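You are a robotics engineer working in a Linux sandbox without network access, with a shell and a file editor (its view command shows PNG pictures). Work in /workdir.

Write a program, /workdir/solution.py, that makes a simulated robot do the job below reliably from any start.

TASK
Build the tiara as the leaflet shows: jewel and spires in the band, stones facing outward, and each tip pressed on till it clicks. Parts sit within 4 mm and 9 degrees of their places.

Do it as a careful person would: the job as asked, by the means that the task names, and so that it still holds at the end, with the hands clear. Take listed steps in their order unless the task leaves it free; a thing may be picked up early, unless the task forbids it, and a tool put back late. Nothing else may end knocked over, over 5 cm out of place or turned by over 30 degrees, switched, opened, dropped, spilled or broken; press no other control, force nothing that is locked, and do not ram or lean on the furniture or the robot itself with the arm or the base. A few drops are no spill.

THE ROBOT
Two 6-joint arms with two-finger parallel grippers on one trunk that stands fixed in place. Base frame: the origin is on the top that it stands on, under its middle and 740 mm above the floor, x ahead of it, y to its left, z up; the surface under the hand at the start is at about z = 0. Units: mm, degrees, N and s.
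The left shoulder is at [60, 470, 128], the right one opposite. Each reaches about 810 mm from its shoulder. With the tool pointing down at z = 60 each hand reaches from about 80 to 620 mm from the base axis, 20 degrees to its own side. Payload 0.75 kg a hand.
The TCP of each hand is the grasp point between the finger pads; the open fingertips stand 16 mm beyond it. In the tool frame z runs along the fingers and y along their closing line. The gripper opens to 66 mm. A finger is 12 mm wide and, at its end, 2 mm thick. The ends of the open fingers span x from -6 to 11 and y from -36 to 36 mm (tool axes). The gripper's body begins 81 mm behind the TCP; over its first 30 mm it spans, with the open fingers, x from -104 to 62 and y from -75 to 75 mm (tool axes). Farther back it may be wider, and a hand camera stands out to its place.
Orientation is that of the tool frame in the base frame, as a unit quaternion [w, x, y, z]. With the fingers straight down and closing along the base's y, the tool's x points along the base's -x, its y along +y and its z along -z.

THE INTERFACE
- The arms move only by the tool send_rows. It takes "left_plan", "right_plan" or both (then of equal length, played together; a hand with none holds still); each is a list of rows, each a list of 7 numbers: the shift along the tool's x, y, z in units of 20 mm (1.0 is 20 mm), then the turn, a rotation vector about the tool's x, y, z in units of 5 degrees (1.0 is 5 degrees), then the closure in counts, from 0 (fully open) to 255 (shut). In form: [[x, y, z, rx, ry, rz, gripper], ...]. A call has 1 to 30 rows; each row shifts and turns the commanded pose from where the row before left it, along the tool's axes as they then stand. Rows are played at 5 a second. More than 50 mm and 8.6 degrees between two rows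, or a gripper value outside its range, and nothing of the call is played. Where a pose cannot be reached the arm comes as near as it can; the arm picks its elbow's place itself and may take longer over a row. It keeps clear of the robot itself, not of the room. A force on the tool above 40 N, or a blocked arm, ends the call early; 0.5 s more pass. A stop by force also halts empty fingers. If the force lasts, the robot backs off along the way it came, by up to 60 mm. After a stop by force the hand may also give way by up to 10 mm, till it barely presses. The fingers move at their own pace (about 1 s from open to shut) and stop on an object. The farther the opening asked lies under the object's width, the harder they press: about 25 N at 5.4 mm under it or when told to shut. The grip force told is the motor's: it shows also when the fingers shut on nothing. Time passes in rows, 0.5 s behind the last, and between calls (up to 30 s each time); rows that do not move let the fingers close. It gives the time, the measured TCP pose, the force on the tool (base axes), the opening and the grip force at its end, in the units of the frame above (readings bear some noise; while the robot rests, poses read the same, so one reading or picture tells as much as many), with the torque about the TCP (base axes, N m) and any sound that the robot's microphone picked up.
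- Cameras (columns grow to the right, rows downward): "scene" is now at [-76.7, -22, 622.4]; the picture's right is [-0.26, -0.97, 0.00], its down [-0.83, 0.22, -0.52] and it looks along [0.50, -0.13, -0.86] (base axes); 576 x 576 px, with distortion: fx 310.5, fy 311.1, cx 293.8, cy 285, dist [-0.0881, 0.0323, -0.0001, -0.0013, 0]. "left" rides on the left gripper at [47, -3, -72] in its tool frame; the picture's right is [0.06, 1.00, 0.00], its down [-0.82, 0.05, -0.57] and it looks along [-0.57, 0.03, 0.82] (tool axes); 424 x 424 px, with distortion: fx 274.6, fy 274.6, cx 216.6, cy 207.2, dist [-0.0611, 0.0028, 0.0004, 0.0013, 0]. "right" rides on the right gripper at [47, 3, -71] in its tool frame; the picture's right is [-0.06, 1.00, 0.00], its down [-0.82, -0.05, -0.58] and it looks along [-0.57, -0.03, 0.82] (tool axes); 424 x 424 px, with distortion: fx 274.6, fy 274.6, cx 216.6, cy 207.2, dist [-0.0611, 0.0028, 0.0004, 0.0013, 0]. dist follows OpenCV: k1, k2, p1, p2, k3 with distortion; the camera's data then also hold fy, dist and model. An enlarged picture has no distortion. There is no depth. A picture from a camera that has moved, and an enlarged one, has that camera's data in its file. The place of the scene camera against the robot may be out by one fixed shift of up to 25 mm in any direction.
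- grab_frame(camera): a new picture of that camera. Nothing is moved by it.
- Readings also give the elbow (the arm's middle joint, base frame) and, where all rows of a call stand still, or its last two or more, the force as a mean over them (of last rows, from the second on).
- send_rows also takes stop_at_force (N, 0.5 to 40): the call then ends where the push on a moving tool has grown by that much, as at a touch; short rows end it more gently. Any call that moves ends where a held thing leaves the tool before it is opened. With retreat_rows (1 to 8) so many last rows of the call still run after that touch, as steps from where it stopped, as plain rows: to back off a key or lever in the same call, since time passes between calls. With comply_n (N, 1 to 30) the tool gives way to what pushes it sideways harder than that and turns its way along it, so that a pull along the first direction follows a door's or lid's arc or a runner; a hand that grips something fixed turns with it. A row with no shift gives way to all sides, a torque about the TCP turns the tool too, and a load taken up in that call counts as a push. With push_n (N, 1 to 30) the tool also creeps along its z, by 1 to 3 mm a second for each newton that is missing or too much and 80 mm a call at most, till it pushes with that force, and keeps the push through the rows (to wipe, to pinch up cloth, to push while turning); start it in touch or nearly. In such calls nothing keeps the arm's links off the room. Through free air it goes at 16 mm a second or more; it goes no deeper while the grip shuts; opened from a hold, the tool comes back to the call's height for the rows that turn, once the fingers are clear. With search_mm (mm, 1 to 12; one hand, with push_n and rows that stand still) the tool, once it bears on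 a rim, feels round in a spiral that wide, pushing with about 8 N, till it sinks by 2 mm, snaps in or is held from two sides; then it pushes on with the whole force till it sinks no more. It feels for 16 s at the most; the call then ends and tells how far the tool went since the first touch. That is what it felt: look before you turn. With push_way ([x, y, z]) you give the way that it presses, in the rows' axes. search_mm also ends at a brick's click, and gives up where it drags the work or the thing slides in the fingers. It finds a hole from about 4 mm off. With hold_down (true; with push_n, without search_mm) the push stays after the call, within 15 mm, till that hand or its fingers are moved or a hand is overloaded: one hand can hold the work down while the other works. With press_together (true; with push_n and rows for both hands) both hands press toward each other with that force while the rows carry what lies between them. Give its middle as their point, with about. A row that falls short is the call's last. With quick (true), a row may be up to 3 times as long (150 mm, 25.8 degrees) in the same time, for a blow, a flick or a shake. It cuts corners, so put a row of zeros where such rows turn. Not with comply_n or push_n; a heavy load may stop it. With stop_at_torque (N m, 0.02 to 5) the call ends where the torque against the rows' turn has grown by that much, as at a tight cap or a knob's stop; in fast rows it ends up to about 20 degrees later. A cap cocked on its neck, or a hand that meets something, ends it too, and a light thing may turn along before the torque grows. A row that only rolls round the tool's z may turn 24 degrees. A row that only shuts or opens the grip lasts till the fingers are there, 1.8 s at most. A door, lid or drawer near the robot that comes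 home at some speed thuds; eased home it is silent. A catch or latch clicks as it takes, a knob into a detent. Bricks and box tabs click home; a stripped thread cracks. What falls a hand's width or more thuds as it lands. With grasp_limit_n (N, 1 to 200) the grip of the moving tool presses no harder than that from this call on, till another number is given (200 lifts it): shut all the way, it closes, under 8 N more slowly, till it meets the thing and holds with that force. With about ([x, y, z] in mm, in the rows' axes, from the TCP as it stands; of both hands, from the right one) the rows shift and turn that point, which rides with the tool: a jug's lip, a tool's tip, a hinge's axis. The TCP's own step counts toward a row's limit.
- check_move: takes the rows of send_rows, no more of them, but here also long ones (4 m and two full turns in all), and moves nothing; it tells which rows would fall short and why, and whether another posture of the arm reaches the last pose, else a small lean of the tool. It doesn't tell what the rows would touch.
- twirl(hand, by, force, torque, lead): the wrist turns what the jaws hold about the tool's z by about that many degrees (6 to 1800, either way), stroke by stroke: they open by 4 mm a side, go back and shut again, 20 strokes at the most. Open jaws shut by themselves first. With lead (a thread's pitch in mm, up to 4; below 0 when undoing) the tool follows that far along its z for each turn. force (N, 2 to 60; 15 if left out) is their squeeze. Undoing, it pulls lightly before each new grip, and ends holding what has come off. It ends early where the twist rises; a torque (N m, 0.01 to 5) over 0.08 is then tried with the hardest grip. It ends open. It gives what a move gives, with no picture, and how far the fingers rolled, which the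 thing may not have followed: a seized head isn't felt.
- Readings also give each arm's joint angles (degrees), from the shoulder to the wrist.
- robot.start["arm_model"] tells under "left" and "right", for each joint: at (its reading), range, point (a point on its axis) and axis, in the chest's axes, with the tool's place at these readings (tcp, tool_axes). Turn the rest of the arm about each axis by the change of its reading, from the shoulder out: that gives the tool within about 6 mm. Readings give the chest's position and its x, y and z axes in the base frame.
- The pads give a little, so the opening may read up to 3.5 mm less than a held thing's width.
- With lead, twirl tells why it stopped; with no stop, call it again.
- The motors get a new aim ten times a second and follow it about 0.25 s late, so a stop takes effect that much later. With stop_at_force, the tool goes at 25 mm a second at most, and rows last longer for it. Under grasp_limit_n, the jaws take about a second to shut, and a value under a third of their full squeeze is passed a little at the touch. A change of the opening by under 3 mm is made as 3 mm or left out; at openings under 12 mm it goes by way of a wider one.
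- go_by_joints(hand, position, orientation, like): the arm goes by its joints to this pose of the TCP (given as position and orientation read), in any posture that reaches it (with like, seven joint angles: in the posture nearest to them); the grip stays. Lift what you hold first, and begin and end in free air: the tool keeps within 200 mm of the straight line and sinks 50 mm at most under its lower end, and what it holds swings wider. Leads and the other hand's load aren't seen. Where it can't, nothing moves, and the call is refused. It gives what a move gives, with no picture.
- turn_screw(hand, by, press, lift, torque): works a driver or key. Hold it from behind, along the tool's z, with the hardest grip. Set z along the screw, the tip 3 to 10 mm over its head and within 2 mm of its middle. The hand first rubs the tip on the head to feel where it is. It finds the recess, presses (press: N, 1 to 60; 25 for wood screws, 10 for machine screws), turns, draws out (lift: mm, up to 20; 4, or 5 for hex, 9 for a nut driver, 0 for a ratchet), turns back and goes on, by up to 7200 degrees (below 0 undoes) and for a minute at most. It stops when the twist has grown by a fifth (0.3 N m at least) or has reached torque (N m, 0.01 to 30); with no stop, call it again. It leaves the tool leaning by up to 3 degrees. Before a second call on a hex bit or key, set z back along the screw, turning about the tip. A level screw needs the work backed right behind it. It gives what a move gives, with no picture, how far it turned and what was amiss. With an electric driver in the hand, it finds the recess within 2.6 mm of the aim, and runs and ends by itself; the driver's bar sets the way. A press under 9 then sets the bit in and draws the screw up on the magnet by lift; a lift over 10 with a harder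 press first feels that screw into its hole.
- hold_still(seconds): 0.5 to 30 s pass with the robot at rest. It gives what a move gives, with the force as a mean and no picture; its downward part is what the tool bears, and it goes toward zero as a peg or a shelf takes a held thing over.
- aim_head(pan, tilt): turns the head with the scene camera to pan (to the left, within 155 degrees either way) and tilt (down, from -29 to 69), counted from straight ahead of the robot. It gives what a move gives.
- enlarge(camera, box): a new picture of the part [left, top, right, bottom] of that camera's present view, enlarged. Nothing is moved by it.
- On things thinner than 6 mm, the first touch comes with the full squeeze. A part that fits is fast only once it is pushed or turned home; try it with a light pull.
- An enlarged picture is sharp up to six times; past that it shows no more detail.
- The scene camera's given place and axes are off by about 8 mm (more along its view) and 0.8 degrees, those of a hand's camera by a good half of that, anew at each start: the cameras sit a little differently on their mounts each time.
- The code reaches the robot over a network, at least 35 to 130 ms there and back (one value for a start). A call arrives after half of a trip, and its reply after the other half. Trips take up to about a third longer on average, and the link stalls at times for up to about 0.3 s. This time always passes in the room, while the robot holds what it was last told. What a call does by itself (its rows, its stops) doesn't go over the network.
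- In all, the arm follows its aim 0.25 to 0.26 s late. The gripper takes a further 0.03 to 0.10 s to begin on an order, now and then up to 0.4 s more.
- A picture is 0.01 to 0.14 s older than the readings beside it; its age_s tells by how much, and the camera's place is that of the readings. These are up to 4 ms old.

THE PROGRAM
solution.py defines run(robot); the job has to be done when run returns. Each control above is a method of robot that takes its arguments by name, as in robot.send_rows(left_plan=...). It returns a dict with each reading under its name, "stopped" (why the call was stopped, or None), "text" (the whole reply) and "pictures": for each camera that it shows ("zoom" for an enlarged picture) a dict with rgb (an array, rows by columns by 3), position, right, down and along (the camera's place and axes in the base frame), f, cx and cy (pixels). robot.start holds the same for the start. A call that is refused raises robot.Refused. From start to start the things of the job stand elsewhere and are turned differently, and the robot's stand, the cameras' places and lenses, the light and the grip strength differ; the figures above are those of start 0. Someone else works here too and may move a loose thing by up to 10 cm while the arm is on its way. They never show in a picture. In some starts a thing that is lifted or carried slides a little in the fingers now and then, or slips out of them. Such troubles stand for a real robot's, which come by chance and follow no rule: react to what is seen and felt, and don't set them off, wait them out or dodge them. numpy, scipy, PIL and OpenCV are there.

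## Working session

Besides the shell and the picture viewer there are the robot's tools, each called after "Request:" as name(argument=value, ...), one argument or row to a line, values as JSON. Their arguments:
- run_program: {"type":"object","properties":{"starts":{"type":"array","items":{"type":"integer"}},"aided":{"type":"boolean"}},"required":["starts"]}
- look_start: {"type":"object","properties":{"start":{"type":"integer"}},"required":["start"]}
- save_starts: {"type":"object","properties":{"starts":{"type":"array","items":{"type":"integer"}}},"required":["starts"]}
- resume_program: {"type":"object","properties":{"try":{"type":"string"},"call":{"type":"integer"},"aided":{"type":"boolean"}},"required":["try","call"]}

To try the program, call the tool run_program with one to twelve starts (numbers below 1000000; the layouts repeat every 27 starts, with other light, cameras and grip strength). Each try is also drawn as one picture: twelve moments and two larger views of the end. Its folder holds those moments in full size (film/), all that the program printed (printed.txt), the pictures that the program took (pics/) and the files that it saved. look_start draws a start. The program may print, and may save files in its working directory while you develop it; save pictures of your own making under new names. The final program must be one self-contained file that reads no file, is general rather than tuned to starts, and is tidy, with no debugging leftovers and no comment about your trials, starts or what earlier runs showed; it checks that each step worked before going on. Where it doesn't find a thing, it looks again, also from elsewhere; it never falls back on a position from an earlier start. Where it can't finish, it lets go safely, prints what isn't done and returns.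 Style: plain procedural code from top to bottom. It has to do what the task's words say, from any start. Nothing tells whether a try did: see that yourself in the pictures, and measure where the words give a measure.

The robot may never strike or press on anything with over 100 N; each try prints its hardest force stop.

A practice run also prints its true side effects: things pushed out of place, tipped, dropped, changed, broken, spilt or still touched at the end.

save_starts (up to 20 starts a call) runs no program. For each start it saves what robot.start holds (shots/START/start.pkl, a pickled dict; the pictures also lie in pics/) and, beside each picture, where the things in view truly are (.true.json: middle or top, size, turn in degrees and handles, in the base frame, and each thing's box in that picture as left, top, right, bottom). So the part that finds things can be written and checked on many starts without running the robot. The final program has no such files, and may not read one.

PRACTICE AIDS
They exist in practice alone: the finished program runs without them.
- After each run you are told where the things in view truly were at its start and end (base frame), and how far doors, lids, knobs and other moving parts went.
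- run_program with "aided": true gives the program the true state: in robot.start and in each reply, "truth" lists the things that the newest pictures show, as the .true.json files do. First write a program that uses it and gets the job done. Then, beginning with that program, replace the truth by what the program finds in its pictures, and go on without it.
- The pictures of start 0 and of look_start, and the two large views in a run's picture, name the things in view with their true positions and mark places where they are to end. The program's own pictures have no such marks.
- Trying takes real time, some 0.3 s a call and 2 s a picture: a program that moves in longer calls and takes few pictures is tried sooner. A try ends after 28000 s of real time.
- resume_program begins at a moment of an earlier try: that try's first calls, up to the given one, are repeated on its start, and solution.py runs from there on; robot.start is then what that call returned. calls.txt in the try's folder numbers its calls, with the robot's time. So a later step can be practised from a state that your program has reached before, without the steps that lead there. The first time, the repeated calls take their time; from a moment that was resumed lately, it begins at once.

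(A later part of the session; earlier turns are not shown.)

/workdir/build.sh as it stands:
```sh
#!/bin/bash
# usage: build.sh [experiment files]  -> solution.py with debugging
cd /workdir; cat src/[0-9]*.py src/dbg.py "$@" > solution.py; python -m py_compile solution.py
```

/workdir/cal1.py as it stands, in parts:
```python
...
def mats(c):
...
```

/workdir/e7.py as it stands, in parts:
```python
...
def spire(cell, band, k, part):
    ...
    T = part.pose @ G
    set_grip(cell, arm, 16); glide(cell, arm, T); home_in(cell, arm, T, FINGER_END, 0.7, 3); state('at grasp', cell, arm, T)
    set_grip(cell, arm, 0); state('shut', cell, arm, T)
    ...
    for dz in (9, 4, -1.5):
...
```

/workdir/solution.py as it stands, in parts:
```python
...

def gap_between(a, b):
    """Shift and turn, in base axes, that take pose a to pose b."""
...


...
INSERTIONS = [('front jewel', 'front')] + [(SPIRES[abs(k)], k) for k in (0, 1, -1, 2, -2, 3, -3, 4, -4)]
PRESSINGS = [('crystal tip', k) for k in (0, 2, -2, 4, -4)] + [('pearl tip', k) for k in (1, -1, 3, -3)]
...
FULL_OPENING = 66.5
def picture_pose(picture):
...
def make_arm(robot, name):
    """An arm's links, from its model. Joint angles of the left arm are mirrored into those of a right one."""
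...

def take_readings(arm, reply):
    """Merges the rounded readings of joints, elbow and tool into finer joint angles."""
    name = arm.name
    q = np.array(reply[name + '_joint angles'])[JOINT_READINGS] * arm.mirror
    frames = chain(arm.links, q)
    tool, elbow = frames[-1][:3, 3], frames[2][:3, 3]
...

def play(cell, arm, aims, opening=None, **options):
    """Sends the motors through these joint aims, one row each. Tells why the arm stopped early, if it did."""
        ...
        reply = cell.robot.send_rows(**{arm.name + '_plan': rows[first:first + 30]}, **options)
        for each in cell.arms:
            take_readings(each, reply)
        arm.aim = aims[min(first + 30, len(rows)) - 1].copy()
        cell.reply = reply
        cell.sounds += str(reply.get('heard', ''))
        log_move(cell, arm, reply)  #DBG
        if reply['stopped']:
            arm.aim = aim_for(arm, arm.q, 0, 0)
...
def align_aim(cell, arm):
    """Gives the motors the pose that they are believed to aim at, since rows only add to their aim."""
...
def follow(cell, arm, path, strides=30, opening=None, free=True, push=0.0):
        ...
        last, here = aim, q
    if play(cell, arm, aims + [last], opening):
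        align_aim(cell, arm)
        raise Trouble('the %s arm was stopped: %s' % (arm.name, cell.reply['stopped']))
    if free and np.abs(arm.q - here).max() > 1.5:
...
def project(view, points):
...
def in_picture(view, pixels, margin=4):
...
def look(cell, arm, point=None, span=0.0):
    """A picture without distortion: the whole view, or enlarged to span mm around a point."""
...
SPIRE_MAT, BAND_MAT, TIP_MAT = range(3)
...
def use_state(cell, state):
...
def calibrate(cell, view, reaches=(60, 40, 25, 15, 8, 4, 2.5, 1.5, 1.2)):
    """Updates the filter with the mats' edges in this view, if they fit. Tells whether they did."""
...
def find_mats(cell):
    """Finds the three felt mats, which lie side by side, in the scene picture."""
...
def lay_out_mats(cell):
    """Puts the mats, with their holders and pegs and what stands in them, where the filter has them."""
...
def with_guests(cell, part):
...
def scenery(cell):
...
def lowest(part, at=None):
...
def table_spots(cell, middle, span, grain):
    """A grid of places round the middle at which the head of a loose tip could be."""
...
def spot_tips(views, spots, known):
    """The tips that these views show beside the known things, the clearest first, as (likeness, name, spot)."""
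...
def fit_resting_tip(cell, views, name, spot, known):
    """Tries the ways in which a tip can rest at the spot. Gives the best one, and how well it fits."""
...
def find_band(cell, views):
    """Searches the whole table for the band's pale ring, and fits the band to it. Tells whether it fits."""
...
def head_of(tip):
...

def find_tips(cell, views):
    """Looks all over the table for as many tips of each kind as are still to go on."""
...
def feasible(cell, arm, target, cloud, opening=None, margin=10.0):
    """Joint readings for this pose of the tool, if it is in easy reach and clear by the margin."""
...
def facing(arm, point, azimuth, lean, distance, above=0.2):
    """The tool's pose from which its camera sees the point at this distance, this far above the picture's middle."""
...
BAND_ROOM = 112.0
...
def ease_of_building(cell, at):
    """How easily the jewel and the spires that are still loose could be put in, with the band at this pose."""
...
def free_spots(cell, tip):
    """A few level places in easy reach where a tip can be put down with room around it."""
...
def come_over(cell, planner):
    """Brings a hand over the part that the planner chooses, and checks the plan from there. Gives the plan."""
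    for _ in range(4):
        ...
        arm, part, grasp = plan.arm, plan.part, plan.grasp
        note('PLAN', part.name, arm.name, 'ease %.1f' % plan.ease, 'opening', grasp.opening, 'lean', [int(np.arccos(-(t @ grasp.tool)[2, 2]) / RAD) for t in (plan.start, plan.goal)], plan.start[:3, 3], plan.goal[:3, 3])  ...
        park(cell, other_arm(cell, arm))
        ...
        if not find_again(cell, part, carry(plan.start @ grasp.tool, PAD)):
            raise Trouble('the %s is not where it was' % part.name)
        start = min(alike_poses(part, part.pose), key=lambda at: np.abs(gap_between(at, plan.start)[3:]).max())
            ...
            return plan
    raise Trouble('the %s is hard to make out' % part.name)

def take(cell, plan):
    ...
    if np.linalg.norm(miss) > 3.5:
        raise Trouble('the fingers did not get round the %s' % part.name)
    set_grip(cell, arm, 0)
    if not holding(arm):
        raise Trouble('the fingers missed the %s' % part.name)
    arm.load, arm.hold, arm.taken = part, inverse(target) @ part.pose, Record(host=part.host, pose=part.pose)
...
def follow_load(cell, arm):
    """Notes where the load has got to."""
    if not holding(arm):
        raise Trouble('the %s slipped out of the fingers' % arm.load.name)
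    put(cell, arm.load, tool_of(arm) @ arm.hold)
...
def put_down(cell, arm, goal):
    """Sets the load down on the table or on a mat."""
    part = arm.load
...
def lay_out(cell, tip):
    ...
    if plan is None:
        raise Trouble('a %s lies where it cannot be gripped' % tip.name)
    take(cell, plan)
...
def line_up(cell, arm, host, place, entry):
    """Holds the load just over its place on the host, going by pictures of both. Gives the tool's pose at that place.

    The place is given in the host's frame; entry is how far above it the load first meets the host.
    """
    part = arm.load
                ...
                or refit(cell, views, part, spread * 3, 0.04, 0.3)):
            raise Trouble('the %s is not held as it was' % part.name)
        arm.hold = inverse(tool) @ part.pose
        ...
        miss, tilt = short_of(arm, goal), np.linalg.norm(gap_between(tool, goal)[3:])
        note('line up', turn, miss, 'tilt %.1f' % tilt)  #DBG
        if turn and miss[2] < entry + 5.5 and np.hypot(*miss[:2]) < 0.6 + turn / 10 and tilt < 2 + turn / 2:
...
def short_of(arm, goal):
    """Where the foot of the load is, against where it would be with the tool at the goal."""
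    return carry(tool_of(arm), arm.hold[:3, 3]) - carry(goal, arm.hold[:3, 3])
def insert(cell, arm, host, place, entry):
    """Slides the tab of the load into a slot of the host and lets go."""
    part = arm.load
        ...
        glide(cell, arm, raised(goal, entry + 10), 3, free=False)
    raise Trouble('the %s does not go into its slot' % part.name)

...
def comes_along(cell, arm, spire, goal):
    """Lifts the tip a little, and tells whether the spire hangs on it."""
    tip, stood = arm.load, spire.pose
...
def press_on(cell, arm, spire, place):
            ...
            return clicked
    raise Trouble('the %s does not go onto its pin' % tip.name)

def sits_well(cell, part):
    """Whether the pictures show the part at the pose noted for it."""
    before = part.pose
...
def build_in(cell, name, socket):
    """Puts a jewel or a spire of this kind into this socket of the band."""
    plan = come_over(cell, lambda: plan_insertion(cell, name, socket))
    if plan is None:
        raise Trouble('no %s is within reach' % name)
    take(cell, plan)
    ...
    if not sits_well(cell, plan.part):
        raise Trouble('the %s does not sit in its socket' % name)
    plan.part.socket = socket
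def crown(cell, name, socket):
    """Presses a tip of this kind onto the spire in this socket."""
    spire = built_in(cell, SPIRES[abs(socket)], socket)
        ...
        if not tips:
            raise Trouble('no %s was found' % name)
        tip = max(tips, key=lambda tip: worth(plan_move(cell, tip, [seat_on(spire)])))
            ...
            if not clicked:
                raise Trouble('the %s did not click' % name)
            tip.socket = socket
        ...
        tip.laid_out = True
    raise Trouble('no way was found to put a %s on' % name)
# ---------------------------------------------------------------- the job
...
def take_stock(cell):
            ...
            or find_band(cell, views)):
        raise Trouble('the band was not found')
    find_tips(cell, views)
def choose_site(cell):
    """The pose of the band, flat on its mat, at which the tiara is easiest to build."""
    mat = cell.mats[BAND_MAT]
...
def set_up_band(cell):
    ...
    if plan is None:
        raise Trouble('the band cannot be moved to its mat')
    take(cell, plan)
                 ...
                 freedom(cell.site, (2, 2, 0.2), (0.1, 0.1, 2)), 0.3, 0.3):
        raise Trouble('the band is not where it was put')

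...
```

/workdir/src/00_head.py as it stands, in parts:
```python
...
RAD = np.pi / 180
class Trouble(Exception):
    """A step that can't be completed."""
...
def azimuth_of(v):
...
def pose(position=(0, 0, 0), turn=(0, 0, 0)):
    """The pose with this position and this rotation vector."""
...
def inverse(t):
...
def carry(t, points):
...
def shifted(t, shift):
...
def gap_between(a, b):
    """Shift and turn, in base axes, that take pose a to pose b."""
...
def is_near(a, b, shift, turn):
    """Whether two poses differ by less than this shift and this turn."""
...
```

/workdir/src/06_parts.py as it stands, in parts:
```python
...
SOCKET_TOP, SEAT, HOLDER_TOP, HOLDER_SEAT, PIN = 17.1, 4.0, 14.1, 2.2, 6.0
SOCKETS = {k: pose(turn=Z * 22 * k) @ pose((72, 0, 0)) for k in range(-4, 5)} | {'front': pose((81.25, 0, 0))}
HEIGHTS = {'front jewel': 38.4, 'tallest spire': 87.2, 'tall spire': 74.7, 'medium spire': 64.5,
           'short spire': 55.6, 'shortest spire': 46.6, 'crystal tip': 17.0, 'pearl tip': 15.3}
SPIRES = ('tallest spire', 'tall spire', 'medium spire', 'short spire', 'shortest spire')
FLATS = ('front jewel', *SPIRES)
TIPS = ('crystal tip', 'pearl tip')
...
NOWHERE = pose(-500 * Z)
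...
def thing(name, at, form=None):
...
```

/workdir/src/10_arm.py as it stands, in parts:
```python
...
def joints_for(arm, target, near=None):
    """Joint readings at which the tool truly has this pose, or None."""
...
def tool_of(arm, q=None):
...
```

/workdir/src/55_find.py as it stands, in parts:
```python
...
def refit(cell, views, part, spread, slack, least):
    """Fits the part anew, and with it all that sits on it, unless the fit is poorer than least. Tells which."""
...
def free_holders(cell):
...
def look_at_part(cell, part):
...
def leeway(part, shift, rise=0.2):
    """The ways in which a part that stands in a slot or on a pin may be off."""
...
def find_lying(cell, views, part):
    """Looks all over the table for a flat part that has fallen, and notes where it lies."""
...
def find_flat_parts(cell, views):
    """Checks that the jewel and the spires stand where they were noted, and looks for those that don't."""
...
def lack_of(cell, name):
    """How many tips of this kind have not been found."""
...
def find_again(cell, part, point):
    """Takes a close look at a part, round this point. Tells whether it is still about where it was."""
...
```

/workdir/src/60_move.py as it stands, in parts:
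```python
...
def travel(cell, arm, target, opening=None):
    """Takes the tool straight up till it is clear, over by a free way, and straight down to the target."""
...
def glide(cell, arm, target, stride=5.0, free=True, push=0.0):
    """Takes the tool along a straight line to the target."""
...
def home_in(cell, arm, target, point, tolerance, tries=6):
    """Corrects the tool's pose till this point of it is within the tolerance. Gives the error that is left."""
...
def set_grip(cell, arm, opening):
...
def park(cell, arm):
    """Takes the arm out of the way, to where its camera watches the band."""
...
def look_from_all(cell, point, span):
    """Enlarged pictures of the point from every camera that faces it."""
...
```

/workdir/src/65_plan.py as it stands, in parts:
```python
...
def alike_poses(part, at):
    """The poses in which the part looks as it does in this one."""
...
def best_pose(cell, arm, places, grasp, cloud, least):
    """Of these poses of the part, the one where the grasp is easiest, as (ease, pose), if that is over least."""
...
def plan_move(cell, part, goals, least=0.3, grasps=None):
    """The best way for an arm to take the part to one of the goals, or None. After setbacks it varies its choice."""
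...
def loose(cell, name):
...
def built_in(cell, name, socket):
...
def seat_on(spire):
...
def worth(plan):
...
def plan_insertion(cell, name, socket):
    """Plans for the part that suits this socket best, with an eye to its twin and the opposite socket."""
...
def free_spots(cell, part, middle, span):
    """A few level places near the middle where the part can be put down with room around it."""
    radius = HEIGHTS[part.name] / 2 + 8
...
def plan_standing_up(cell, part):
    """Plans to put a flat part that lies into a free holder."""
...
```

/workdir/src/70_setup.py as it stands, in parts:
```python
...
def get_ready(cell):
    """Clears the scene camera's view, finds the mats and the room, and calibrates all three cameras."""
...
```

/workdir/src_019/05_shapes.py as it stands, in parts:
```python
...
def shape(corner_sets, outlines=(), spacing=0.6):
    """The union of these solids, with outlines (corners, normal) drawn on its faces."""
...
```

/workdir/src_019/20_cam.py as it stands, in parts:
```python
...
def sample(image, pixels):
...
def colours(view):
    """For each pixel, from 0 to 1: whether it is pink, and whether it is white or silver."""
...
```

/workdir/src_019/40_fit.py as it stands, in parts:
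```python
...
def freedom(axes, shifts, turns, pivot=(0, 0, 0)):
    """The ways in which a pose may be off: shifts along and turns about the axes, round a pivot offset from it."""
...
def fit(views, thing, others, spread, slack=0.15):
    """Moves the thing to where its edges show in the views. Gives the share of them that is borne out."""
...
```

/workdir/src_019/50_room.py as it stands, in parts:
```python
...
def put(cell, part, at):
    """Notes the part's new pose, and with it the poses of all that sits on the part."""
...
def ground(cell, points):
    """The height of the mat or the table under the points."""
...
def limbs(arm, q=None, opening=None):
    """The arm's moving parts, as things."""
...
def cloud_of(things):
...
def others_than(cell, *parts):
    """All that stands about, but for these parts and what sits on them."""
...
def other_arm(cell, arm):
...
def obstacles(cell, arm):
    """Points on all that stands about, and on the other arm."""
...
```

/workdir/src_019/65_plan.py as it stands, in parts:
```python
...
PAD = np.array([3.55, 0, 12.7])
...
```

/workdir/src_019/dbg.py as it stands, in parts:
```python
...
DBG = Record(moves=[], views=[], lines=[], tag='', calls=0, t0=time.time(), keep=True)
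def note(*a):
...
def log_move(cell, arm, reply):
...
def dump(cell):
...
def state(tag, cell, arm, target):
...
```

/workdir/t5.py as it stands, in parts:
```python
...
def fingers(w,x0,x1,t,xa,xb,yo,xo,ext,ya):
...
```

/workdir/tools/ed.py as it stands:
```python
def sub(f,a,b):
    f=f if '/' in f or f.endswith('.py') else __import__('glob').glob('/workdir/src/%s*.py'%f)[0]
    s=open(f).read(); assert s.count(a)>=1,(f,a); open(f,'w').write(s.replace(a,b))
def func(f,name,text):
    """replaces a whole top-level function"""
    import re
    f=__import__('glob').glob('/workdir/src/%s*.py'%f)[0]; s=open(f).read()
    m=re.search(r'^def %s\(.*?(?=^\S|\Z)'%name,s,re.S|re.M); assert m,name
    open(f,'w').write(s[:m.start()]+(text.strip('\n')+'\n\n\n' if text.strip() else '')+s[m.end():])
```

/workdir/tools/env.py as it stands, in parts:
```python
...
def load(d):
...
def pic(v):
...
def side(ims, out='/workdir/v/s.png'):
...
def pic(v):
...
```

```bash
cd /workdir && cat > src/80_work.py <<'E'
# ---------------------------------------------------------------- taking and putting down

def raised(at, height):
    return shifted(at, Z * height)


def holding(arm):
    return arm.grip == 255 and arm.opening > 1.2


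def come_over(cell, planner):
    """Brings a hand over the part that the planner chooses, and checks the plan from there. Gives the plan."""
    for _ in range(4):
        plan = planner()
        if plan is None:
            return None
        arm, part, grasp = plan.arm, plan.part, plan.grasp
        note('PLAN', part.name, arm.name, 'ease %.1f' % plan.ease, 'opening', grasp.opening, 'lean', [int(np.arccos(-(t @ grasp.tool)[2, 2]) / RAD) for t in (plan.start, plan.goal)], plan.start[:3, 3], plan.goal[:3, 3])  #DBG
        park(cell, other_arm(cell, arm))
        travel(cell, arm, raised(plan.start @ grasp.tool, 30), grasp.opening + 8)
        if not find_again(cell, part, carry(plan.start @ grasp.tool, PAD)):
            raise Trouble('the %s is not where it was' % part.name)
        start = min(alike_poses(part, part.pose), key=lambda at: np.abs(gap_between(at, plan.start)[3:]).max())
        cloud = cloud_of(others_than(cell, part))
        if np.abs(gap_between(start, plan.start)).max() < 14 and \
                best_pose(cell, arm, [start], grasp, cloud, min(plan.ease / 2, 1))[1] is not None:
            part.pose = plan.start = start
            return plan
    raise Trouble('the %s is hard to make out' % part.name)


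def grip(cell, plan):
    """Lowers the open fingers round the part and shuts them."""
    arm, part = plan.arm, plan.part
    target = plan.start @ plan.grasp.tool
    ends = cloud_of(limbs(arm, joints_for(arm, target), plan.grasp.opening)[:2])
    target = raised(target, -np.clip((ends[:, 2] - ground(cell, ends)).min() + 0.3, 0, plan.grasp.sink))
    set_grip(cell, arm, plan.grasp.opening)
    glide(cell, arm, raised(target, 13))
    home_in(cell, arm, raised(target, 13), PAD, 0.9, 3)
    for _ in range(3):
        glide(cell, arm, target, 3, free=False)
        miss = np.linalg.norm(carry(tool_of(arm), PAD) - carry(target, PAD))
        if miss < 1.1:
            break
    state('at grasp', cell, arm, target)  #DBG
    if miss > 3.5:
        raise Trouble('the fingers did not get round the %s' % part.name)
    set_grip(cell, arm, 0)
    state('shut', cell, arm, target)  #DBG
    if not holding(arm):
        raise Trouble('the fingers missed the %s' % part.name)
    arm.load, arm.hold = part, inverse(target) @ part.pose
    arm.hold[[0, 2], 3] = (inverse(tool_of(arm)) @ part.pose)[[0, 2], 3]
    arm.taken = Record(host=part.host, pose=part.pose, tool=tool_of(arm))
    part.host = None


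def take(cell, plan):
    """Grips the part and lifts it."""
    grip(cell, plan)
    glide(cell, plan.arm, raised(tool_of(plan.arm), 24), 4, free=False)
    follow_load(cell, plan.arm)


def follow_load(cell, arm):
    """Notes where the load has got to."""
    if not holding(arm):
        raise Trouble('the %s slipped out of the fingers' % arm.load.name)
    put(cell, arm.load, tool_of(arm) @ arm.hold)


def release(cell, arm, host, at):
    """Lets go of the load, which stays at this pose on the host, and takes the fingers straight up."""
    part = arm.load
    follow_load(cell, arm)
    set_grip(cell, arm, arm.opening + 8.5)
    top = carry(part.pose, part.shape.points)[:, 2].max()
    arm.load, part.host = None, host
    put(cell, part, at)
    glide(cell, arm, raised(tool_of(arm), max(top + 12 - carry(tool_of(arm), PAD)[2], 12)), free=False)


def put_down(cell, arm, goal):
    """Sets the load down on the table or on a mat."""
    travel(cell, arm, raised(goal, 22) @ inverse(arm.hold))
    follow_load(cell, arm)
    glide(cell, arm, raised(goal, 6) @ inverse(arm.hold))
    glide(cell, arm, raised(goal, -0.5) @ inverse(arm.hold), 2, free=False)
    state('put down', cell, arm, goal @ inverse(arm.hold))  #DBG
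    release(cell, arm, None, goal)


def lay_out(cell, part):
    """Takes a loose part to a handy place."""
    DBG.tag = 'lay out'  #DBG
    plan = come_over(cell, lambda: (plan_laying_out if part.name in TIPS else plan_laying_flat)(cell, part))
    if plan is None:
        raise Trouble('a %s lies where it cannot be gripped' % part.name)
    take(cell, plan)
    put_down(cell, plan.arm, plan.goal)
    part.laid_out = True


# ---------------------------------------------------------------- joining

def find_in_hand(cell, arm, views, shares):
    """Notes how the load sits in the fingers. It is looked for within these shares of its usual leeway."""
    part, tool = arm.load, tool_of(arm)
    turns = (1.5, 4 if part.name in TIPS else 2, 1.5)
    spread = freedom(tool, (1, 0.4, 1), turns, carry(tool, PAD) - part.pose[:3, 3])
    trials = [thing(part.name, part.pose) for _ in shares]
    scores = [fit(views, trial, others_than(cell, part), spread * share, 0.04) - share / 100
              for trial, share in zip(trials, shares)]
    if max(scores) < 0.3:
        raise Trouble('the %s is not held as it was' % part.name)
    part.pose = trials[np.argmax(scores)].pose
    arm.hold = inverse(tool) @ part.pose


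def line_up(cell, arm, host, place, entry):
    """Holds the load just over its place on the host, going by pictures of both. Gives the tool's pose at that place.

    The place is given in the host's frame; entry is how far above it the load first meets the host.
    """
    goal = host.pose @ place @ inverse(arm.hold)
    if np.abs(gap_between(tool_of(arm), raised(goal, entry + 8))).max() > 8:
        travel(cell, arm, raised(goal, entry + 16))
    glide(cell, arm, raised(goal, entry + 8))
    for turn in range(7):
        follow_load(cell, arm)
        views = look_from_all(cell, carry(host.pose @ place, Z * (entry + 3)), 64)
        spread = leeway(host, 1, 0.4) if host.name in SPIRES else \
            freedom(host.pose, (1.2, 1.2, 0.2), (0.05, 0.05, 0.6)) * (0.4 if turn else 1)
        if not refit(cell, views, host, spread, 0.3, 0.3):
            raise Trouble('the %s is not where it was' % host.name)
        for view in views:
            view.pose = view.pose @ pose((*-view.slip, 0))
        find_in_hand(cell, arm, views, (0.4, 1.5) if turn else (1, 3))
        goal = host.pose @ place @ inverse(arm.hold)
        miss, tilt = short_of(arm, goal), np.linalg.norm(gap_between(tool_of(arm), goal)[3:])
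        note('line up', turn, miss, 'tilt %.1f' % tilt)  #DBG
        if turn and miss[2] < entry + 5.5 and np.hypot(*miss[:2]) < 0.6 + turn / 10 and tilt < 2 + turn / 2:
            break
        if np.hypot(*miss[:2]) + tilt / 3 < 4.5:
            glide(cell, arm, raised(goal, entry + 3.5))
            home_in(cell, arm, raised(goal, entry + 3.5), arm.hold[:3, 3], 0.5, 4)
        elif best_pose(cell, arm, [goal], Record(tool=np.eye(4), opening=arm.opening),
                       obstacles(cell, arm), -0.9)[1] is None:
            raise Trouble('the %s has slid too far in the fingers' % arm.load.name)
        else:
            glide(cell, arm, raised(goal, entry + 8))
    return goal


def short_of(arm, goal):
    """Where the foot of the load is, against where it would be with the tool at the goal."""
    return carry(tool_of(arm), arm.hold[:3, 3]) - carry(goal, arm.hold[:3, 3])


def insert(cell, arm, host, place, entry):
    """Slides the tab of the load into a slot of the host and lets go."""
    for _ in range(5):
        goal = line_up(cell, arm, host, place, entry)
        glide(cell, arm, raised(goal, entry - 6), 2, free=False)
        state('entered', cell, arm, goal)  #DBG
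        if short_of(arm, goal)[2] < entry - 2:
            for push, gap in ((0, 1.3), (5, 1.3), (10, 3)):
                glide(cell, arm, raised(goal, -1.2), 2, free=False, push=push)
                state('down %d' % push, cell, arm, goal)  #DBG
                if short_of(arm, goal)[2] < gap:
                    release(cell, arm, host, host.pose @ place)
                    return
        glide(cell, arm, raised(goal, entry + 10), 3, free=False)
    raise Trouble('the %s does not go into its slot' % arm.load.name)


def put_in_holder(cell, arm, at):
    """Stands the load in the free holder that is at this pose, either way round."""
    holder = min(free_holders(cell), key=lambda each: np.linalg.norm(each.pose[:3, 3] - at[:3, 3]))
    place = pose(Z * HOLDER_SEAT, Z * 180 * (holder.pose[:3, 0] @ at[:3, 0] < 0))
    insert(cell, arm, holder, place, HOLDER_TOP - HOLDER_SEAT)


def press(cell, arm, goal, on_pin):
    """Sets the tip on the pin and presses it down, ever harder, till it clicks. Tells whether it is home."""
    cell.sounds, aside, height = '', np.zeros(3), min(PIN - 0.8, short_of(arm, goal)[2])
    for push in (0, *range(0, 45, 4)):
        glide(cell, arm, shifted(goal, aside + Z * height), 2, free=False, push=push)
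        miss = short_of(arm, goal)
        note('press', '%.1f' % height, push, miss, 'F', arm.force, 'w', arm.opening)  #DBG
        if 'snap' in cell.sounds or 'click' in cell.sounds:
            return True
        if np.hypot(*miss[:2]) > 4 or miss[2] < -1.5 or not on_pin and push >= 20 and miss[2] > PIN - 1.2:
            return False
        height = min(height, miss[2] - 1.2)
        aside[:2] = np.clip(aside[:2] - 0.5 * miss[:2], -2.5, 2.5)
    return on_pin and miss[2] < 1.2


def comes_along(cell, arm, spire, goal):
    """Lifts the tip a little, and tells whether the spire hangs on it."""
    tip, stood = arm.load, spire.pose
    rise = PIN + 4 - max(short_of(arm, goal)[2], 0)
    glide(cell, arm, raised(goal, PIN + 4), 2, free=False)
    follow_load(cell, arm)
    views = look_from_all(cell, tip.pose[:3, 3] - 15 * Z, 80)
    hanging, standing = thing(spire.name, raised(stood, rise)), thing(spire.name, stood)
    for trial, play_up in ((hanging, 1.5), (standing, 0.4)):
        fit(views, trial, others_than(cell, spire), freedom(stood, (1, 1, play_up), (2.5, 2.5, 1.5), Z * 7), 0.3)
    note('PULL', hanging.support, standing.support, hanging.pose[2, 3] - stood[2, 3])  #DBG
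    return hanging.support > standing.support and hanging.pose[2, 3] > stood[2, 3] + 2.5


def press_on(cell, arm, spire, place, on_pin):
    """Presses the tip in the hand onto the spire's pin and lets go. Tells whether it is home."""
    goal = spire.pose @ place @ inverse(arm.hold)
    for _ in range(6):
        if not on_pin:
            goal = line_up(cell, arm, spire, place, PIN)
        home = press(cell, arm, goal, on_pin)
        if home or on_pin:
            glide(cell, arm, raised(goal, np.clip(short_of(arm, goal)[2], -1, PIN)), 3, free=False)
            release(cell, arm, spire, spire.pose @ place)
            return home
        on_pin = comes_along(cell, arm, spire, goal)
    raise Trouble('the %s does not go onto its pin' % arm.load.name)


def sits_well(cell, part):
    """Whether the pictures show the part at the pose noted for it."""
    before = part.pose
    seen = refit(cell, look_at_part(cell, part), part, leeway(part, 1, 1.2), 0.3, 0.3)
    note('SITS', seen, gap_between(before, part.pose))  #DBG
    return seen and is_near(before, part.pose, 3.5, 7)


def stand_up(cell, part):
    """Puts a flat part that has fallen into a free holder, or else lays it down where that can be done."""
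    DBG.tag = 'stand up'  #DBG
    plan = come_over(cell, lambda: plan_standing_up(cell, part))
    if plan is None:
        lay_out(cell, part)
    else:
        take(cell, plan)
        put_in_holder(cell, plan.arm, plan.goal)


def build_in(cell, name, socket):
    """Puts a jewel or a spire of this kind into this socket of the band."""
    for _ in range(4):
        DBG.tag = '%s %s' % (name, socket)  #DBG
        plan = come_over(cell, lambda: plan_insertion(cell, name, socket))
        fallen = [part for part in loose(cell, name) if part.host is None]
        if plan:
            take(cell, plan)
            insert(cell, plan.arm, cell.band, SOCKETS[socket] @ pose(Z * SEAT), SOCKET_TOP - SEAT)
            if not sits_well(cell, plan.part):
                raise Trouble('the %s does not sit in its socket' % name)
            plan.part.socket = socket
            return
        if fallen:
            stand_up(cell, fallen[0])
    raise Trouble('no %s is within reach' % name)


def crown(cell, name, socket):
    """Presses a tip of this kind onto the spire in this socket."""
    spire = built_in(cell, SPIRES[abs(socket)], socket)
    for _ in range(4):
        perched = [tip for tip in loose(cell, name) if tip.host is spire]
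        tips = perched or [tip for tip in loose(cell, name) if tip.host is None]
        if not tips:
            raise Trouble('no %s was found' % name)
        tip = max(tips, key=lambda tip: worth(plan_move(cell, tip, [seat_on(spire)])))
        DBG.tag = '%s %s' % (name, socket)  #DBG
        plan = come_over(cell, lambda: plan_move(cell, tip, [seat_on(spire)], 0.3 if perched or tip.laid_out else 2))
        if plan:
            (grip if perched else take)(cell, plan)
            spin = azimuth_of((inverse(spire.pose) @ (plan.start if perched else plan.goal))[:3, 0])
            place = pose(Z * (HEIGHTS[spire.name] - PIN), Z * spin)
            if not press_on(cell, plan.arm, spire, place, bool(perched)):
                raise Trouble('the %s did not click' % name)
            if not sits_well(cell, tip):
                tip.host = spire
                note('DOUBT')  #DBG
            tip.socket = socket
            return
        if not perched:
            lay_out(cell, tip)
    raise Trouble('no way was found to put a %s on' % name)


E
grep -n "SITS" runs/019_*/notes.txt | awk '{print $4}' | sort | uniq -c; grep -h -B1 "SITS" runs/019_*/notes.txt | grep "fit" | grep "tip" | sed 's/.*score \([0-9.]*\).*/\1/' | sort | head -40 | tr '\n' ' '
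```

```text
     78 True
0.39 0.39 0.40 0.40 0.40 0.41 0.42 0.42 0.43 0.44 0.46 0.46 0.46 0.46 0.47 0.47 0.47 0.47 0.48 0.48 0.49 0.49 0.50 0.51 0.52 0.52 0.53 0.56 0.56 0.57 0.59 0.61 0.62 0.62 0.63 0.65 
```

```bash
cd /workdir && cat > src/90_main.py <<'E'
# ---------------------------------------------------------------- the job

PATCHES = [np.array([x, y, 5.0]) for y in (160, -5, -170, -335, -500) for x in (150, 300, 450)]


def steps_left(cell):
    return [step for step in INSERTIONS + PRESSINGS if not built_in(cell, *step)]


def watch(cell, arm, point, distance, leans):
    """Takes the arm to where its camera faces the point. Tells whether there is such a place."""
    cloud, bearing = obstacles(cell, arm), azimuth_of(arm.links[0][:3, 3] - point)
    for lean in leans:
        for turn in (0, 40, -40, 90, -90, 150, -150):
            target = facing(arm, point, bearing + turn, lean, distance, 0.3)
            if feasible(cell, arm, target, cloud, FULL_OPENING, 20) is not None:
                travel(cell, arm, target, FULL_OPENING)
                return True
    return False


def search(cell):
    """Pictures of the whole table from the hands' cameras. It ends with a hand near the band."""
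    views = []
    for arm, patches in ((cell.left, PATCHES[:6]), (cell.right, PATCHES[6:])):
        for point in patches:
            if watch(cell, arm, point, 250, (-25, -10, 10)):
                views.append(look(cell, arm, point, 230))
        park(cell, arm)
    if not cell.band.missing:
        watch(cell, cell.right, cell.band.pose[:3, 3] + 50 * Z, 230, (20, 5, -10))
    return views


def follow_mats(cell):
    """Checks where the mats lie, since they are loose."""
    cell.covariance[:9, :9] += np.diag([3.0, 3.0, 1.0] * 3) ** 2
    if not all([calibrate(cell, look(cell, None, mat[:3, 3], 330)) for mat in cell.mats]):
        state, covariance = cell.state, cell.covariance
        cell.covariance = covariance + np.diag(np.r_[[30.0, 30.0, 3.0] * 3, 0 * state[9:]]) ** 2
        if not find_mats(cell):
            use_state(cell, state)
            cell.covariance = covariance
    lay_out_mats(cell)


def find_parts(cell, views):
    """Notes where all the parts are. Tells whether none is lacking."""
    if not find_band(cell, views):
        return False
    find_flat_parts(cell, views)
    find_tips(cell, views)
    return not any(part.missing for part in cell.parts) and not any(lack_of(cell, name) for name in TIPS)


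def take_stock(cell):
    """Looks at the whole table with the arms out of the way, and from elsewhere if a part is lacking."""
    DBG.tag = 'stock'  #DBG
    for arm in cell.arms:
        park(cell, arm)
    follow_mats(cell)
    views = [look(cell, None, point, 230) for point in PATCHES]
    if not find_parts(cell, views):
        note('LACK', [p.name for p in cell.parts if p.missing], [lack_of(cell, name) for name in TIPS])  #DBG
        find_parts(cell, views + search(cell))
        note('LACK', [p.name for p in cell.parts if p.missing], [lack_of(cell, name) for name in TIPS])  #DBG
    if cell.band.missing:
        raise Trouble('the band was not found')


def choose_site(cell):
    """The pose of the band, flat on its mat, at which the tiara is easiest to build."""
    mat = cell.mats[BAND_MAT]
    sites = [pose(carry(mat, (x, y, 0.1)), Z * azimuth)
             for x, y in ((-18, 12), (8, 12), (-18, -12)) for azimuth in range(165, 256, 15)]
    return max(sites, key=lambda site: ease_of_building(cell, site))


def band_lies_well(cell):
    """Whether the band lies flat, at its site or where the rest is about as easy to build."""
    band = cell.band
    flat = band.pose[2, 2] > 0.999 and np.ptp(ground(cell, cloud_of([band]))) == 0
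    return flat and (is_near(band.pose, cell.site, 10, 8) or with_guests(cell, band)[1:]
                     and ease_of_building(cell, band.pose) > ease_of_building(cell, cell.site) - 1.5)


def set_up_band(cell):
    """Clears the band's site of loose parts, and sets the band there so that both arms can work on it."""
    note('SITE', cell.site[:3, 3], azimuth_of(cell.site[:3, 0]), ease_of_building(cell, cell.site))  #DBG
    for part in others_than(cell, cell.band):
        if part.name in TIPS + FLATS and part.host is None and not part.missing \
                and np.linalg.norm(carry(part.pose, part.shape.middle) - cell.site[:3, 3]) < BAND_ROOM:
            lay_out(cell, part)
    DBG.tag = 'band'  #DBG
    plan = come_over(cell, lambda: plan_move(cell, cell.band, [cell.site]))
    if plan is None:
        raise Trouble('the band cannot be moved to its mat')
    take(cell, plan)
    put_down(cell, plan.arm, plan.goal)
    park(cell, plan.arm)
    if not refit(cell, look_from_all(cell, cell.site[:3, 3], 230), cell.band,
                 freedom(cell.site, (2, 2, 0.2), (0.1, 0.1, 2)), 0.3, 0.3):
        raise Trouble('the band is not where it was put')


def let_go(cell, arm):
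    """Puts what the hand still holds back into its holder, or else down on the table."""
    part = arm.load
    if part is None:
        return
    if not holding(arm):
        arm.load, part.missing = None, True
        if part is not cell.band:
            put(cell, part, NOWHERE)
    elif arm.taken.host and arm.taken.host.name == 'holder':
        arm.taken.host = None
        put_in_holder(cell, arm, arm.taken.pose)
    else:
        at, cloud = arm.taken.tool @ arm.hold, obstacles(cell, arm)
        middle = carry(at, part.shape.middle)
        spots = [] if part is cell.band else [middle] + free_spots(cell, part, middle * [1, 1, 0], 400)
        goals = [shifted(at, (spot - middle) * [1, 1, 0] + Z * (ground(cell, spot) - lowest(part, at))) for spot in spots]
        put_down(cell, arm, next((goal for goal in goals if feasible(
            cell, arm, raised(goal, 3) @ inverse(arm.hold), cloud, margin=0.5) is not None), arm.taken.pose))


def build(cell):
    """Takes the steps of the leaflet that are left, in their order."""
    if cell.site is None:
        cell.site = choose_site(cell)
    if not band_lies_well(cell) and not (cell.setbacks >= 4 and cell.band.pose[2, 2] > 0.999):
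        set_up_band(cell)
    for name, socket in steps_left(cell):
        (crown if name in TIPS else build_in)(cell, name, socket)
        cell.setbacks = 0


def run(robot):
    cell = Record(robot=robot, scene_given=picture_pose(robot.start['pictures']['scene']), band=None, site=None,
                  parts=[], duds=[], sounds='', setbacks=0)
    cell.left, cell.right = cell.arms = [make_arm(robot, 'left'), make_arm(robot, 'right')]
    DBG.cell = cell  #DBG
    for _ in range(30):
        try:
            if cell.band is None:
                get_ready(cell)
            for arm in cell.arms:
                let_go(cell, arm)
            take_stock(cell)
            if not steps_left(cell) or cell.setbacks >= 8:
                break
            build(cell)
        except (Trouble, robot.Refused) as trouble:
            note('TROUBLE', trouble)  #DBG
            if cell.band: look_from_all(cell, carry(tool_of(cell.last), PAD), 90)  #DBG
            print('Setback: %s.' % trouble)
            cell.setbacks += 1
            if cell.setbacks > 11:
                break
    for arm in cell.arms if cell.band else ():
        try:
            let_go(cell, arm)
            park(cell, arm)
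        except (Trouble, robot.Refused) as trouble:
            print('The %s hand is not clear: %s.' % (arm.name, trouble))
    left = ['%s at socket %s' % step for step in steps_left(cell)]
    print('Not done: %s.' % ', '.join(left) if left else 'The tiara is built.')
E
cat >> src/dbg.py <<'E'

_run = run
def run(robot):
    try:
        _run(robot)
    finally:
        dump(DBG.cell)
E
python - <<'E'
import sys; sys.path.insert(0,'tools')
from ed import *
sub('80',"""            if not sits_well(cell, tip):
                tip.host = spire
                note('DOUBT')  #DBG
""","""            if not sits_well(cell, tip):
                raise Trouble('the %s does not sit on its spire' % name)
""")
sub('80',"""def raised(at, height):
    return shifted(at, Z * height)


""","")
sub('00',"""def gap_between(""","""def raised(t, height):
    return shifted(t, Z * height)


def gap_between(""")
func('55','find_tips','''
def find_perched_tip(cell, name, spire):
    """Looks whether a tip of this kind sits on the spire's pin, though it is not known to be home."""
    tip = thing(name, raised(seat_on(spire), 3))
    views = look_at_part(cell, tip)
    seen = spot_tips(views, head_of(tip) + np.arange(-3, 4)[:, None] * Z, others_than(cell, spire))
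    if seen and seen[0][1] == name and fit(views, tip, scenery(cell), leeway(tip, 1.2, 2), 0.3) > 0.33:
        tip.host = spire
        cell.parts.append(tip)
        note('PERCHED', name, tip.pose[:3, 3] - seat_on(spire)[:3, 3])  #DBG


def find_tips(cell, views):
    """Looks all over the table for as many tips of each kind as are still to go on."""
    cell.parts = [part for part in cell.parts if part.name not in TIPS or part.socket is not None]
    for name, socket in steps_left(cell)[:1]:
        if name in TIPS:
            find_perched_tip(cell, name, built_in(cell, SPIRES[abs(socket)], socket))
    known = scenery(cell)
    found = spot_tips(views, table_spots(cell, np.array([290, -190, 0]), 900, 1.5), known)
    found = [(likeness * 0.7 ** sum(np.linalg.norm(spot - dud) < 9 for dud in cell.duds), name, spot)
             for likeness, name, spot in found]
    for likeness, name, spot in sorted(found, key=lambda tip: -tip[0]):
        if likeness > 0.45 and lack_of(cell, name):
            near = [view for view in views if in_picture(view, project(view, spot), 30)]
            cell.parts.append(fit_resting_tip(cell, near[:2] + near[2:][-1:], name, spot, known))
            note('tip %.2f' % likeness, spot)  #DBG
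''')
sub('10',"""        for each in cell.arms:
            take_readings(each, reply)
        arm.aim = aims[min(first + 30, len(rows)) - 1].copy()
        cell.reply = reply
        cell.sounds += str(reply.get('heard', ''))
        log_move(cell, arm, reply)  #DBG
""","""        arm.aim = aims[min(first + 30, len(rows)) - 1].copy()
        take_reply(cell, reply)
        log_move(cell, arm, reply)  #DBG
""")
sub('10',"""def play(cell""","""def take_reply(cell, reply):
    cell.reply = reply
    cell.sounds += str(reply.get('heard', ''))
    for arm in cell.arms:
        take_readings(arm, reply)


def play(cell""")
sub('10',"""    take_readings(arm, reply)
    log_move(cell, arm, reply)  #DBG


def in_steps""","""    take_reply(cell, reply)
    log_move(cell, arm, reply)  #DBG


def in_steps""")
sub('10',"""    if play(cell, arm, aims + [last], opening):
        align_aim(cell, arm)
        raise Trouble('the %s arm was stopped: %s' % (arm.name, cell.reply['stopped']))""","""    stopped = play(cell, arm, aims + [last], opening)
    if stopped:
        align_aim(cell, arm)
        raise Trouble(stopped)""")
s=open('src/70_setup.py').read()
open('src/70_setup.py','w').write(s.rstrip('\n')+'\n\n\n')
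E
./build.sh && python -m pyflakes solution.py 2>/dev/null | head
```

```text
(no output)
```

```bash
cd /workdir && export OMP_NUM_THREADS=1; cat > t18.py <<'E'
exec(open('/workdir/tools/env.py').read())
cell,V,M=load('runs/019_start41')
print([(v.index, v.arm and v.arm.name, v.tag) for v in V[108:137]])
views=[pic(v) for v in V if v.tag=='stock' and 116<=v.index<=130]
def look_from_all(cell,p,span):
    c=[v for v in views if in_picture(v,project(v,p),40)]
    return sorted(c,key=lambda v:np.linalg.norm(project(v,p)-288))[:1]
for p in cell.parts: print(p.name,p.socket,p.host and p.host.name,p.pose[:3,3])
part=[p for p in cell.parts if p.name=='tall spire' and p.host is None][0]
part.pose=NOWHERE
t=time.time()
find_lying(cell,views,part)
print('\n'.join(l[:150] for l in DBG.lines if ' fit ' not in l), time.time()-t)
print(sorted([round(float(f['fitness'].mean()),2) for f in DBG.fits[1::2]])[::-1])
k=max(range(len(DBG.fits)),key=lambda k:DBG.fits[k]['fitness'].mean())
side(draw(V,DBG.fits[k],k=2))
E
python t18.py
```

```text
[(108, None, 'tall spire 1'), (109, 'left', 'tall spire 1'), (110, 'right', 'tall spire 1'), (111, None, 'tall spire 1'), (112, 'right', 'stock'), (113, None, 'stock'), (114, None, 'stock'), (115, None, 'stock'), (116, None, 'stock'), (117, None, 'stock'), (118, None, 'stock'), (119, None, 'stock'), (120, None, 'stock'), (121, None, 'stock'), (122, None, 'stock'), (123, None, 'stock'), (124, None, 'stock'), (125, None, 'stock'), (126, None, 'stock'), (127, None, 'stock'), (128, None, 'stock'), (129, None, 'stock'), (130, None, 'stock'), (131, 'left', 'stock'), (132, 'right', 'stock'), (133, None, 'stock'), (134, 'left', 'tall spire 1'), (135, 'right', 'tall spire 1'), (136, None, 'tall spire 1')]
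tallest spire 0 band [ 258.14 -205.72   12.3 ]
front jewel front band [ 248.4  -208.26   12.49]
short spire None holder [268.52  23.59  10.2 ]
shortest spire None holder [268.06 -23.41  10.2 ]
shortest spire None holder [337.42 116.93  10.2 ]
medium spire None holder [336.97  69.93  10.2 ]
medium spire None holder [336.51  22.93  10.2 ]
short spire None holder [336.06 -24.07  10.2 ]
tall spire None holder [405.42 116.27  10.2 ]
tall spire None None [403.02  69.39  31.56]
band None None [ 327.06 -185.88    8.59]
crystal tip None None [ 214.07 -467.97    6.91]
crystal tip None None [ 486.32 -323.61    7.16]
crystal tip None None [ 445.88 -320.71    6.89]
crystal tip None None [ 145.44 -108.75    6.86]
crystal tip None None [ 286.36 -391.66    8.18]
pearl tip None None [ 272.08 -322.02    7.9 ]
pearl tip None None [ 417.07 -388.5    15.07]
pearl tip None None [ 459.92 -377.43   -0.64]
pearl tip None None [ 247.63 -519.97   -0.38]
[0 v0] likely 0.90 [368 -46   0] 320.0
[0 v0] likely 0.83 [242 102   0] 272.0
[0 v0] likely 0.79 [242  80   0] 88.0
[0 v0] likely 0.78 [ 222 -336    0] 272.0
[0 v0] likely 0.78 [ 252 -110    0] 272.0
[0 v0] likely 0.77 [ 222 -358    0] 88.0
[0 v0] likely 0.76 [ 252 -130    0] 96.0
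[0 v0] stones 3.5
[0 v0] LYING tall spire 0.43 [237.08  74.44   7.24] [-0.14 -0.98 -0.13] -0.9217006739822369 2.855597496032715
[0.43, 0.41, 0.41, 0.4, 0.38, 0.38, 0.35, 0.35, 0.34, 0.34, 0.34, 0.33, 0.32, 0.32, 0.32, 0.31, 0.31, 0.3, 0.3, 0.3, 0.3, 0.3, 0.28, 0.28, 0.07, 0.07, 0.03, 0.03]
```

```bash
cd /workdir && export OMP_NUM_THREADS=1; cat >> t18.py <<'E'
ims=[draw(V,DBG.fits[j],k=1)[0] for j in (k,1,3,5,7)]
ims=[cv2.resize(i,(530,530)) for i in ims]; ims.append(cv2.resize((colours(pic(V[DBG.fits[1]['views'][0]])).sum(2)[...,None]*[255,255,255]).astype(np.uint8),(530,530)))
cv2.imwrite('v/s.png',np.vstack([np.hstack(ims[:3]),np.hstack(ims[3:])]))
E
python t18.py >/dev/null
```

```text
(no output)
```

View /workdir/v/s.png

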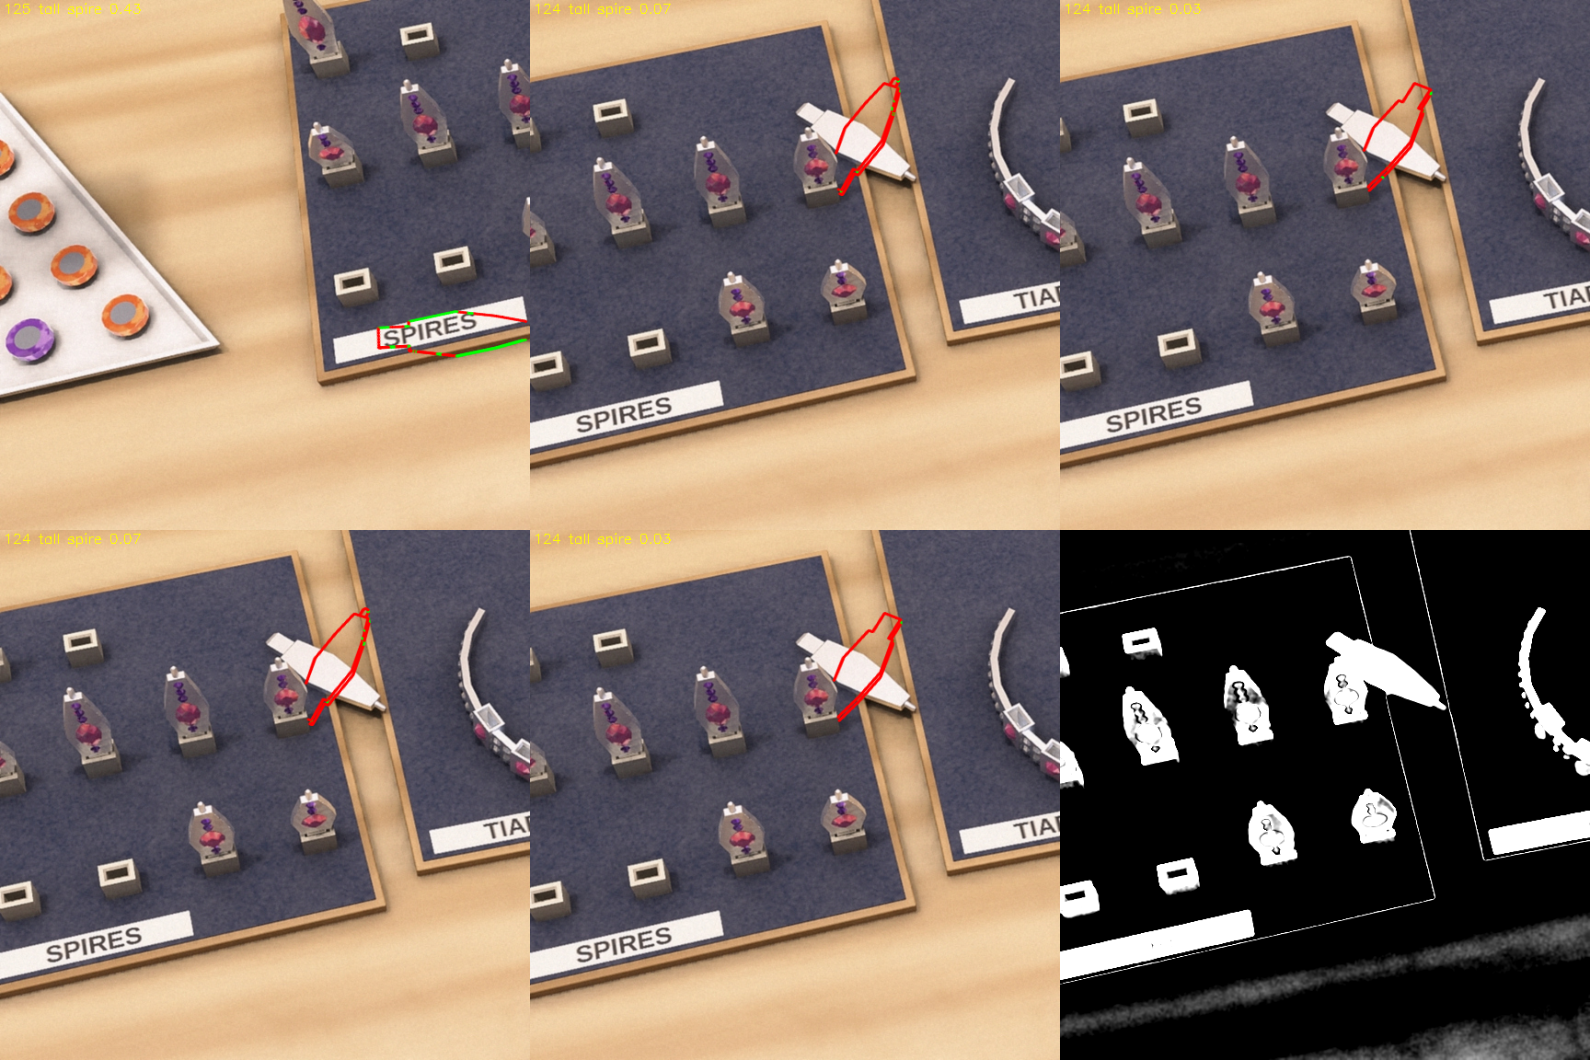

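```bash
cd /workdir && export OMP_NUM_THREADS=1; cat > t19.py <<'E'
exec(open('/workdir/tools/env.py').read())
for run in ('41','31','36'):
    cell,V,M=load('runs/019_start'+run)
    vs=[pic(v) for v in V if v.tag=='stock' and v.arm is None][:3]
    for m,v in zip(cell.mats,vs):
        x,y=np.mgrid[-112:-70:.5,-100:100:.5]
        c=sample(colours(v)[...,1],project(v,carry(m,np.dstack([x,y,0*x]))))>0.5
        c=cv2.morphologyEx(c.astype(np.uint8),cv2.MORPH_OPEN,np.ones((7,7)))
        n,l,s,_=cv2.connectedComponentsWithStats(c); k=1+s[1:,4].argmax()
        print(run,x[l==k].min(),x[l==k].max(),y[l==k].min(),y[l==k].max())
E
python t19.py
```

```text
41 -102.5 -88.5 -2.5 88.5
41 -104.0 -70.5 -23.5 90.5
41 -104.0 -89.5 -21.5 70.0
31 -98.5 -84.5 -4.0 86.5
31 -105.5 -70.5 -94.5 90.0
31 -103.5 -89.0 -21.0 69.5
36 -94.5 -78.5 7.0 97.5
36 -112.0 -70.5 -1.0 89.5
36 -103.5 -89.5 -21.5 69.0
```

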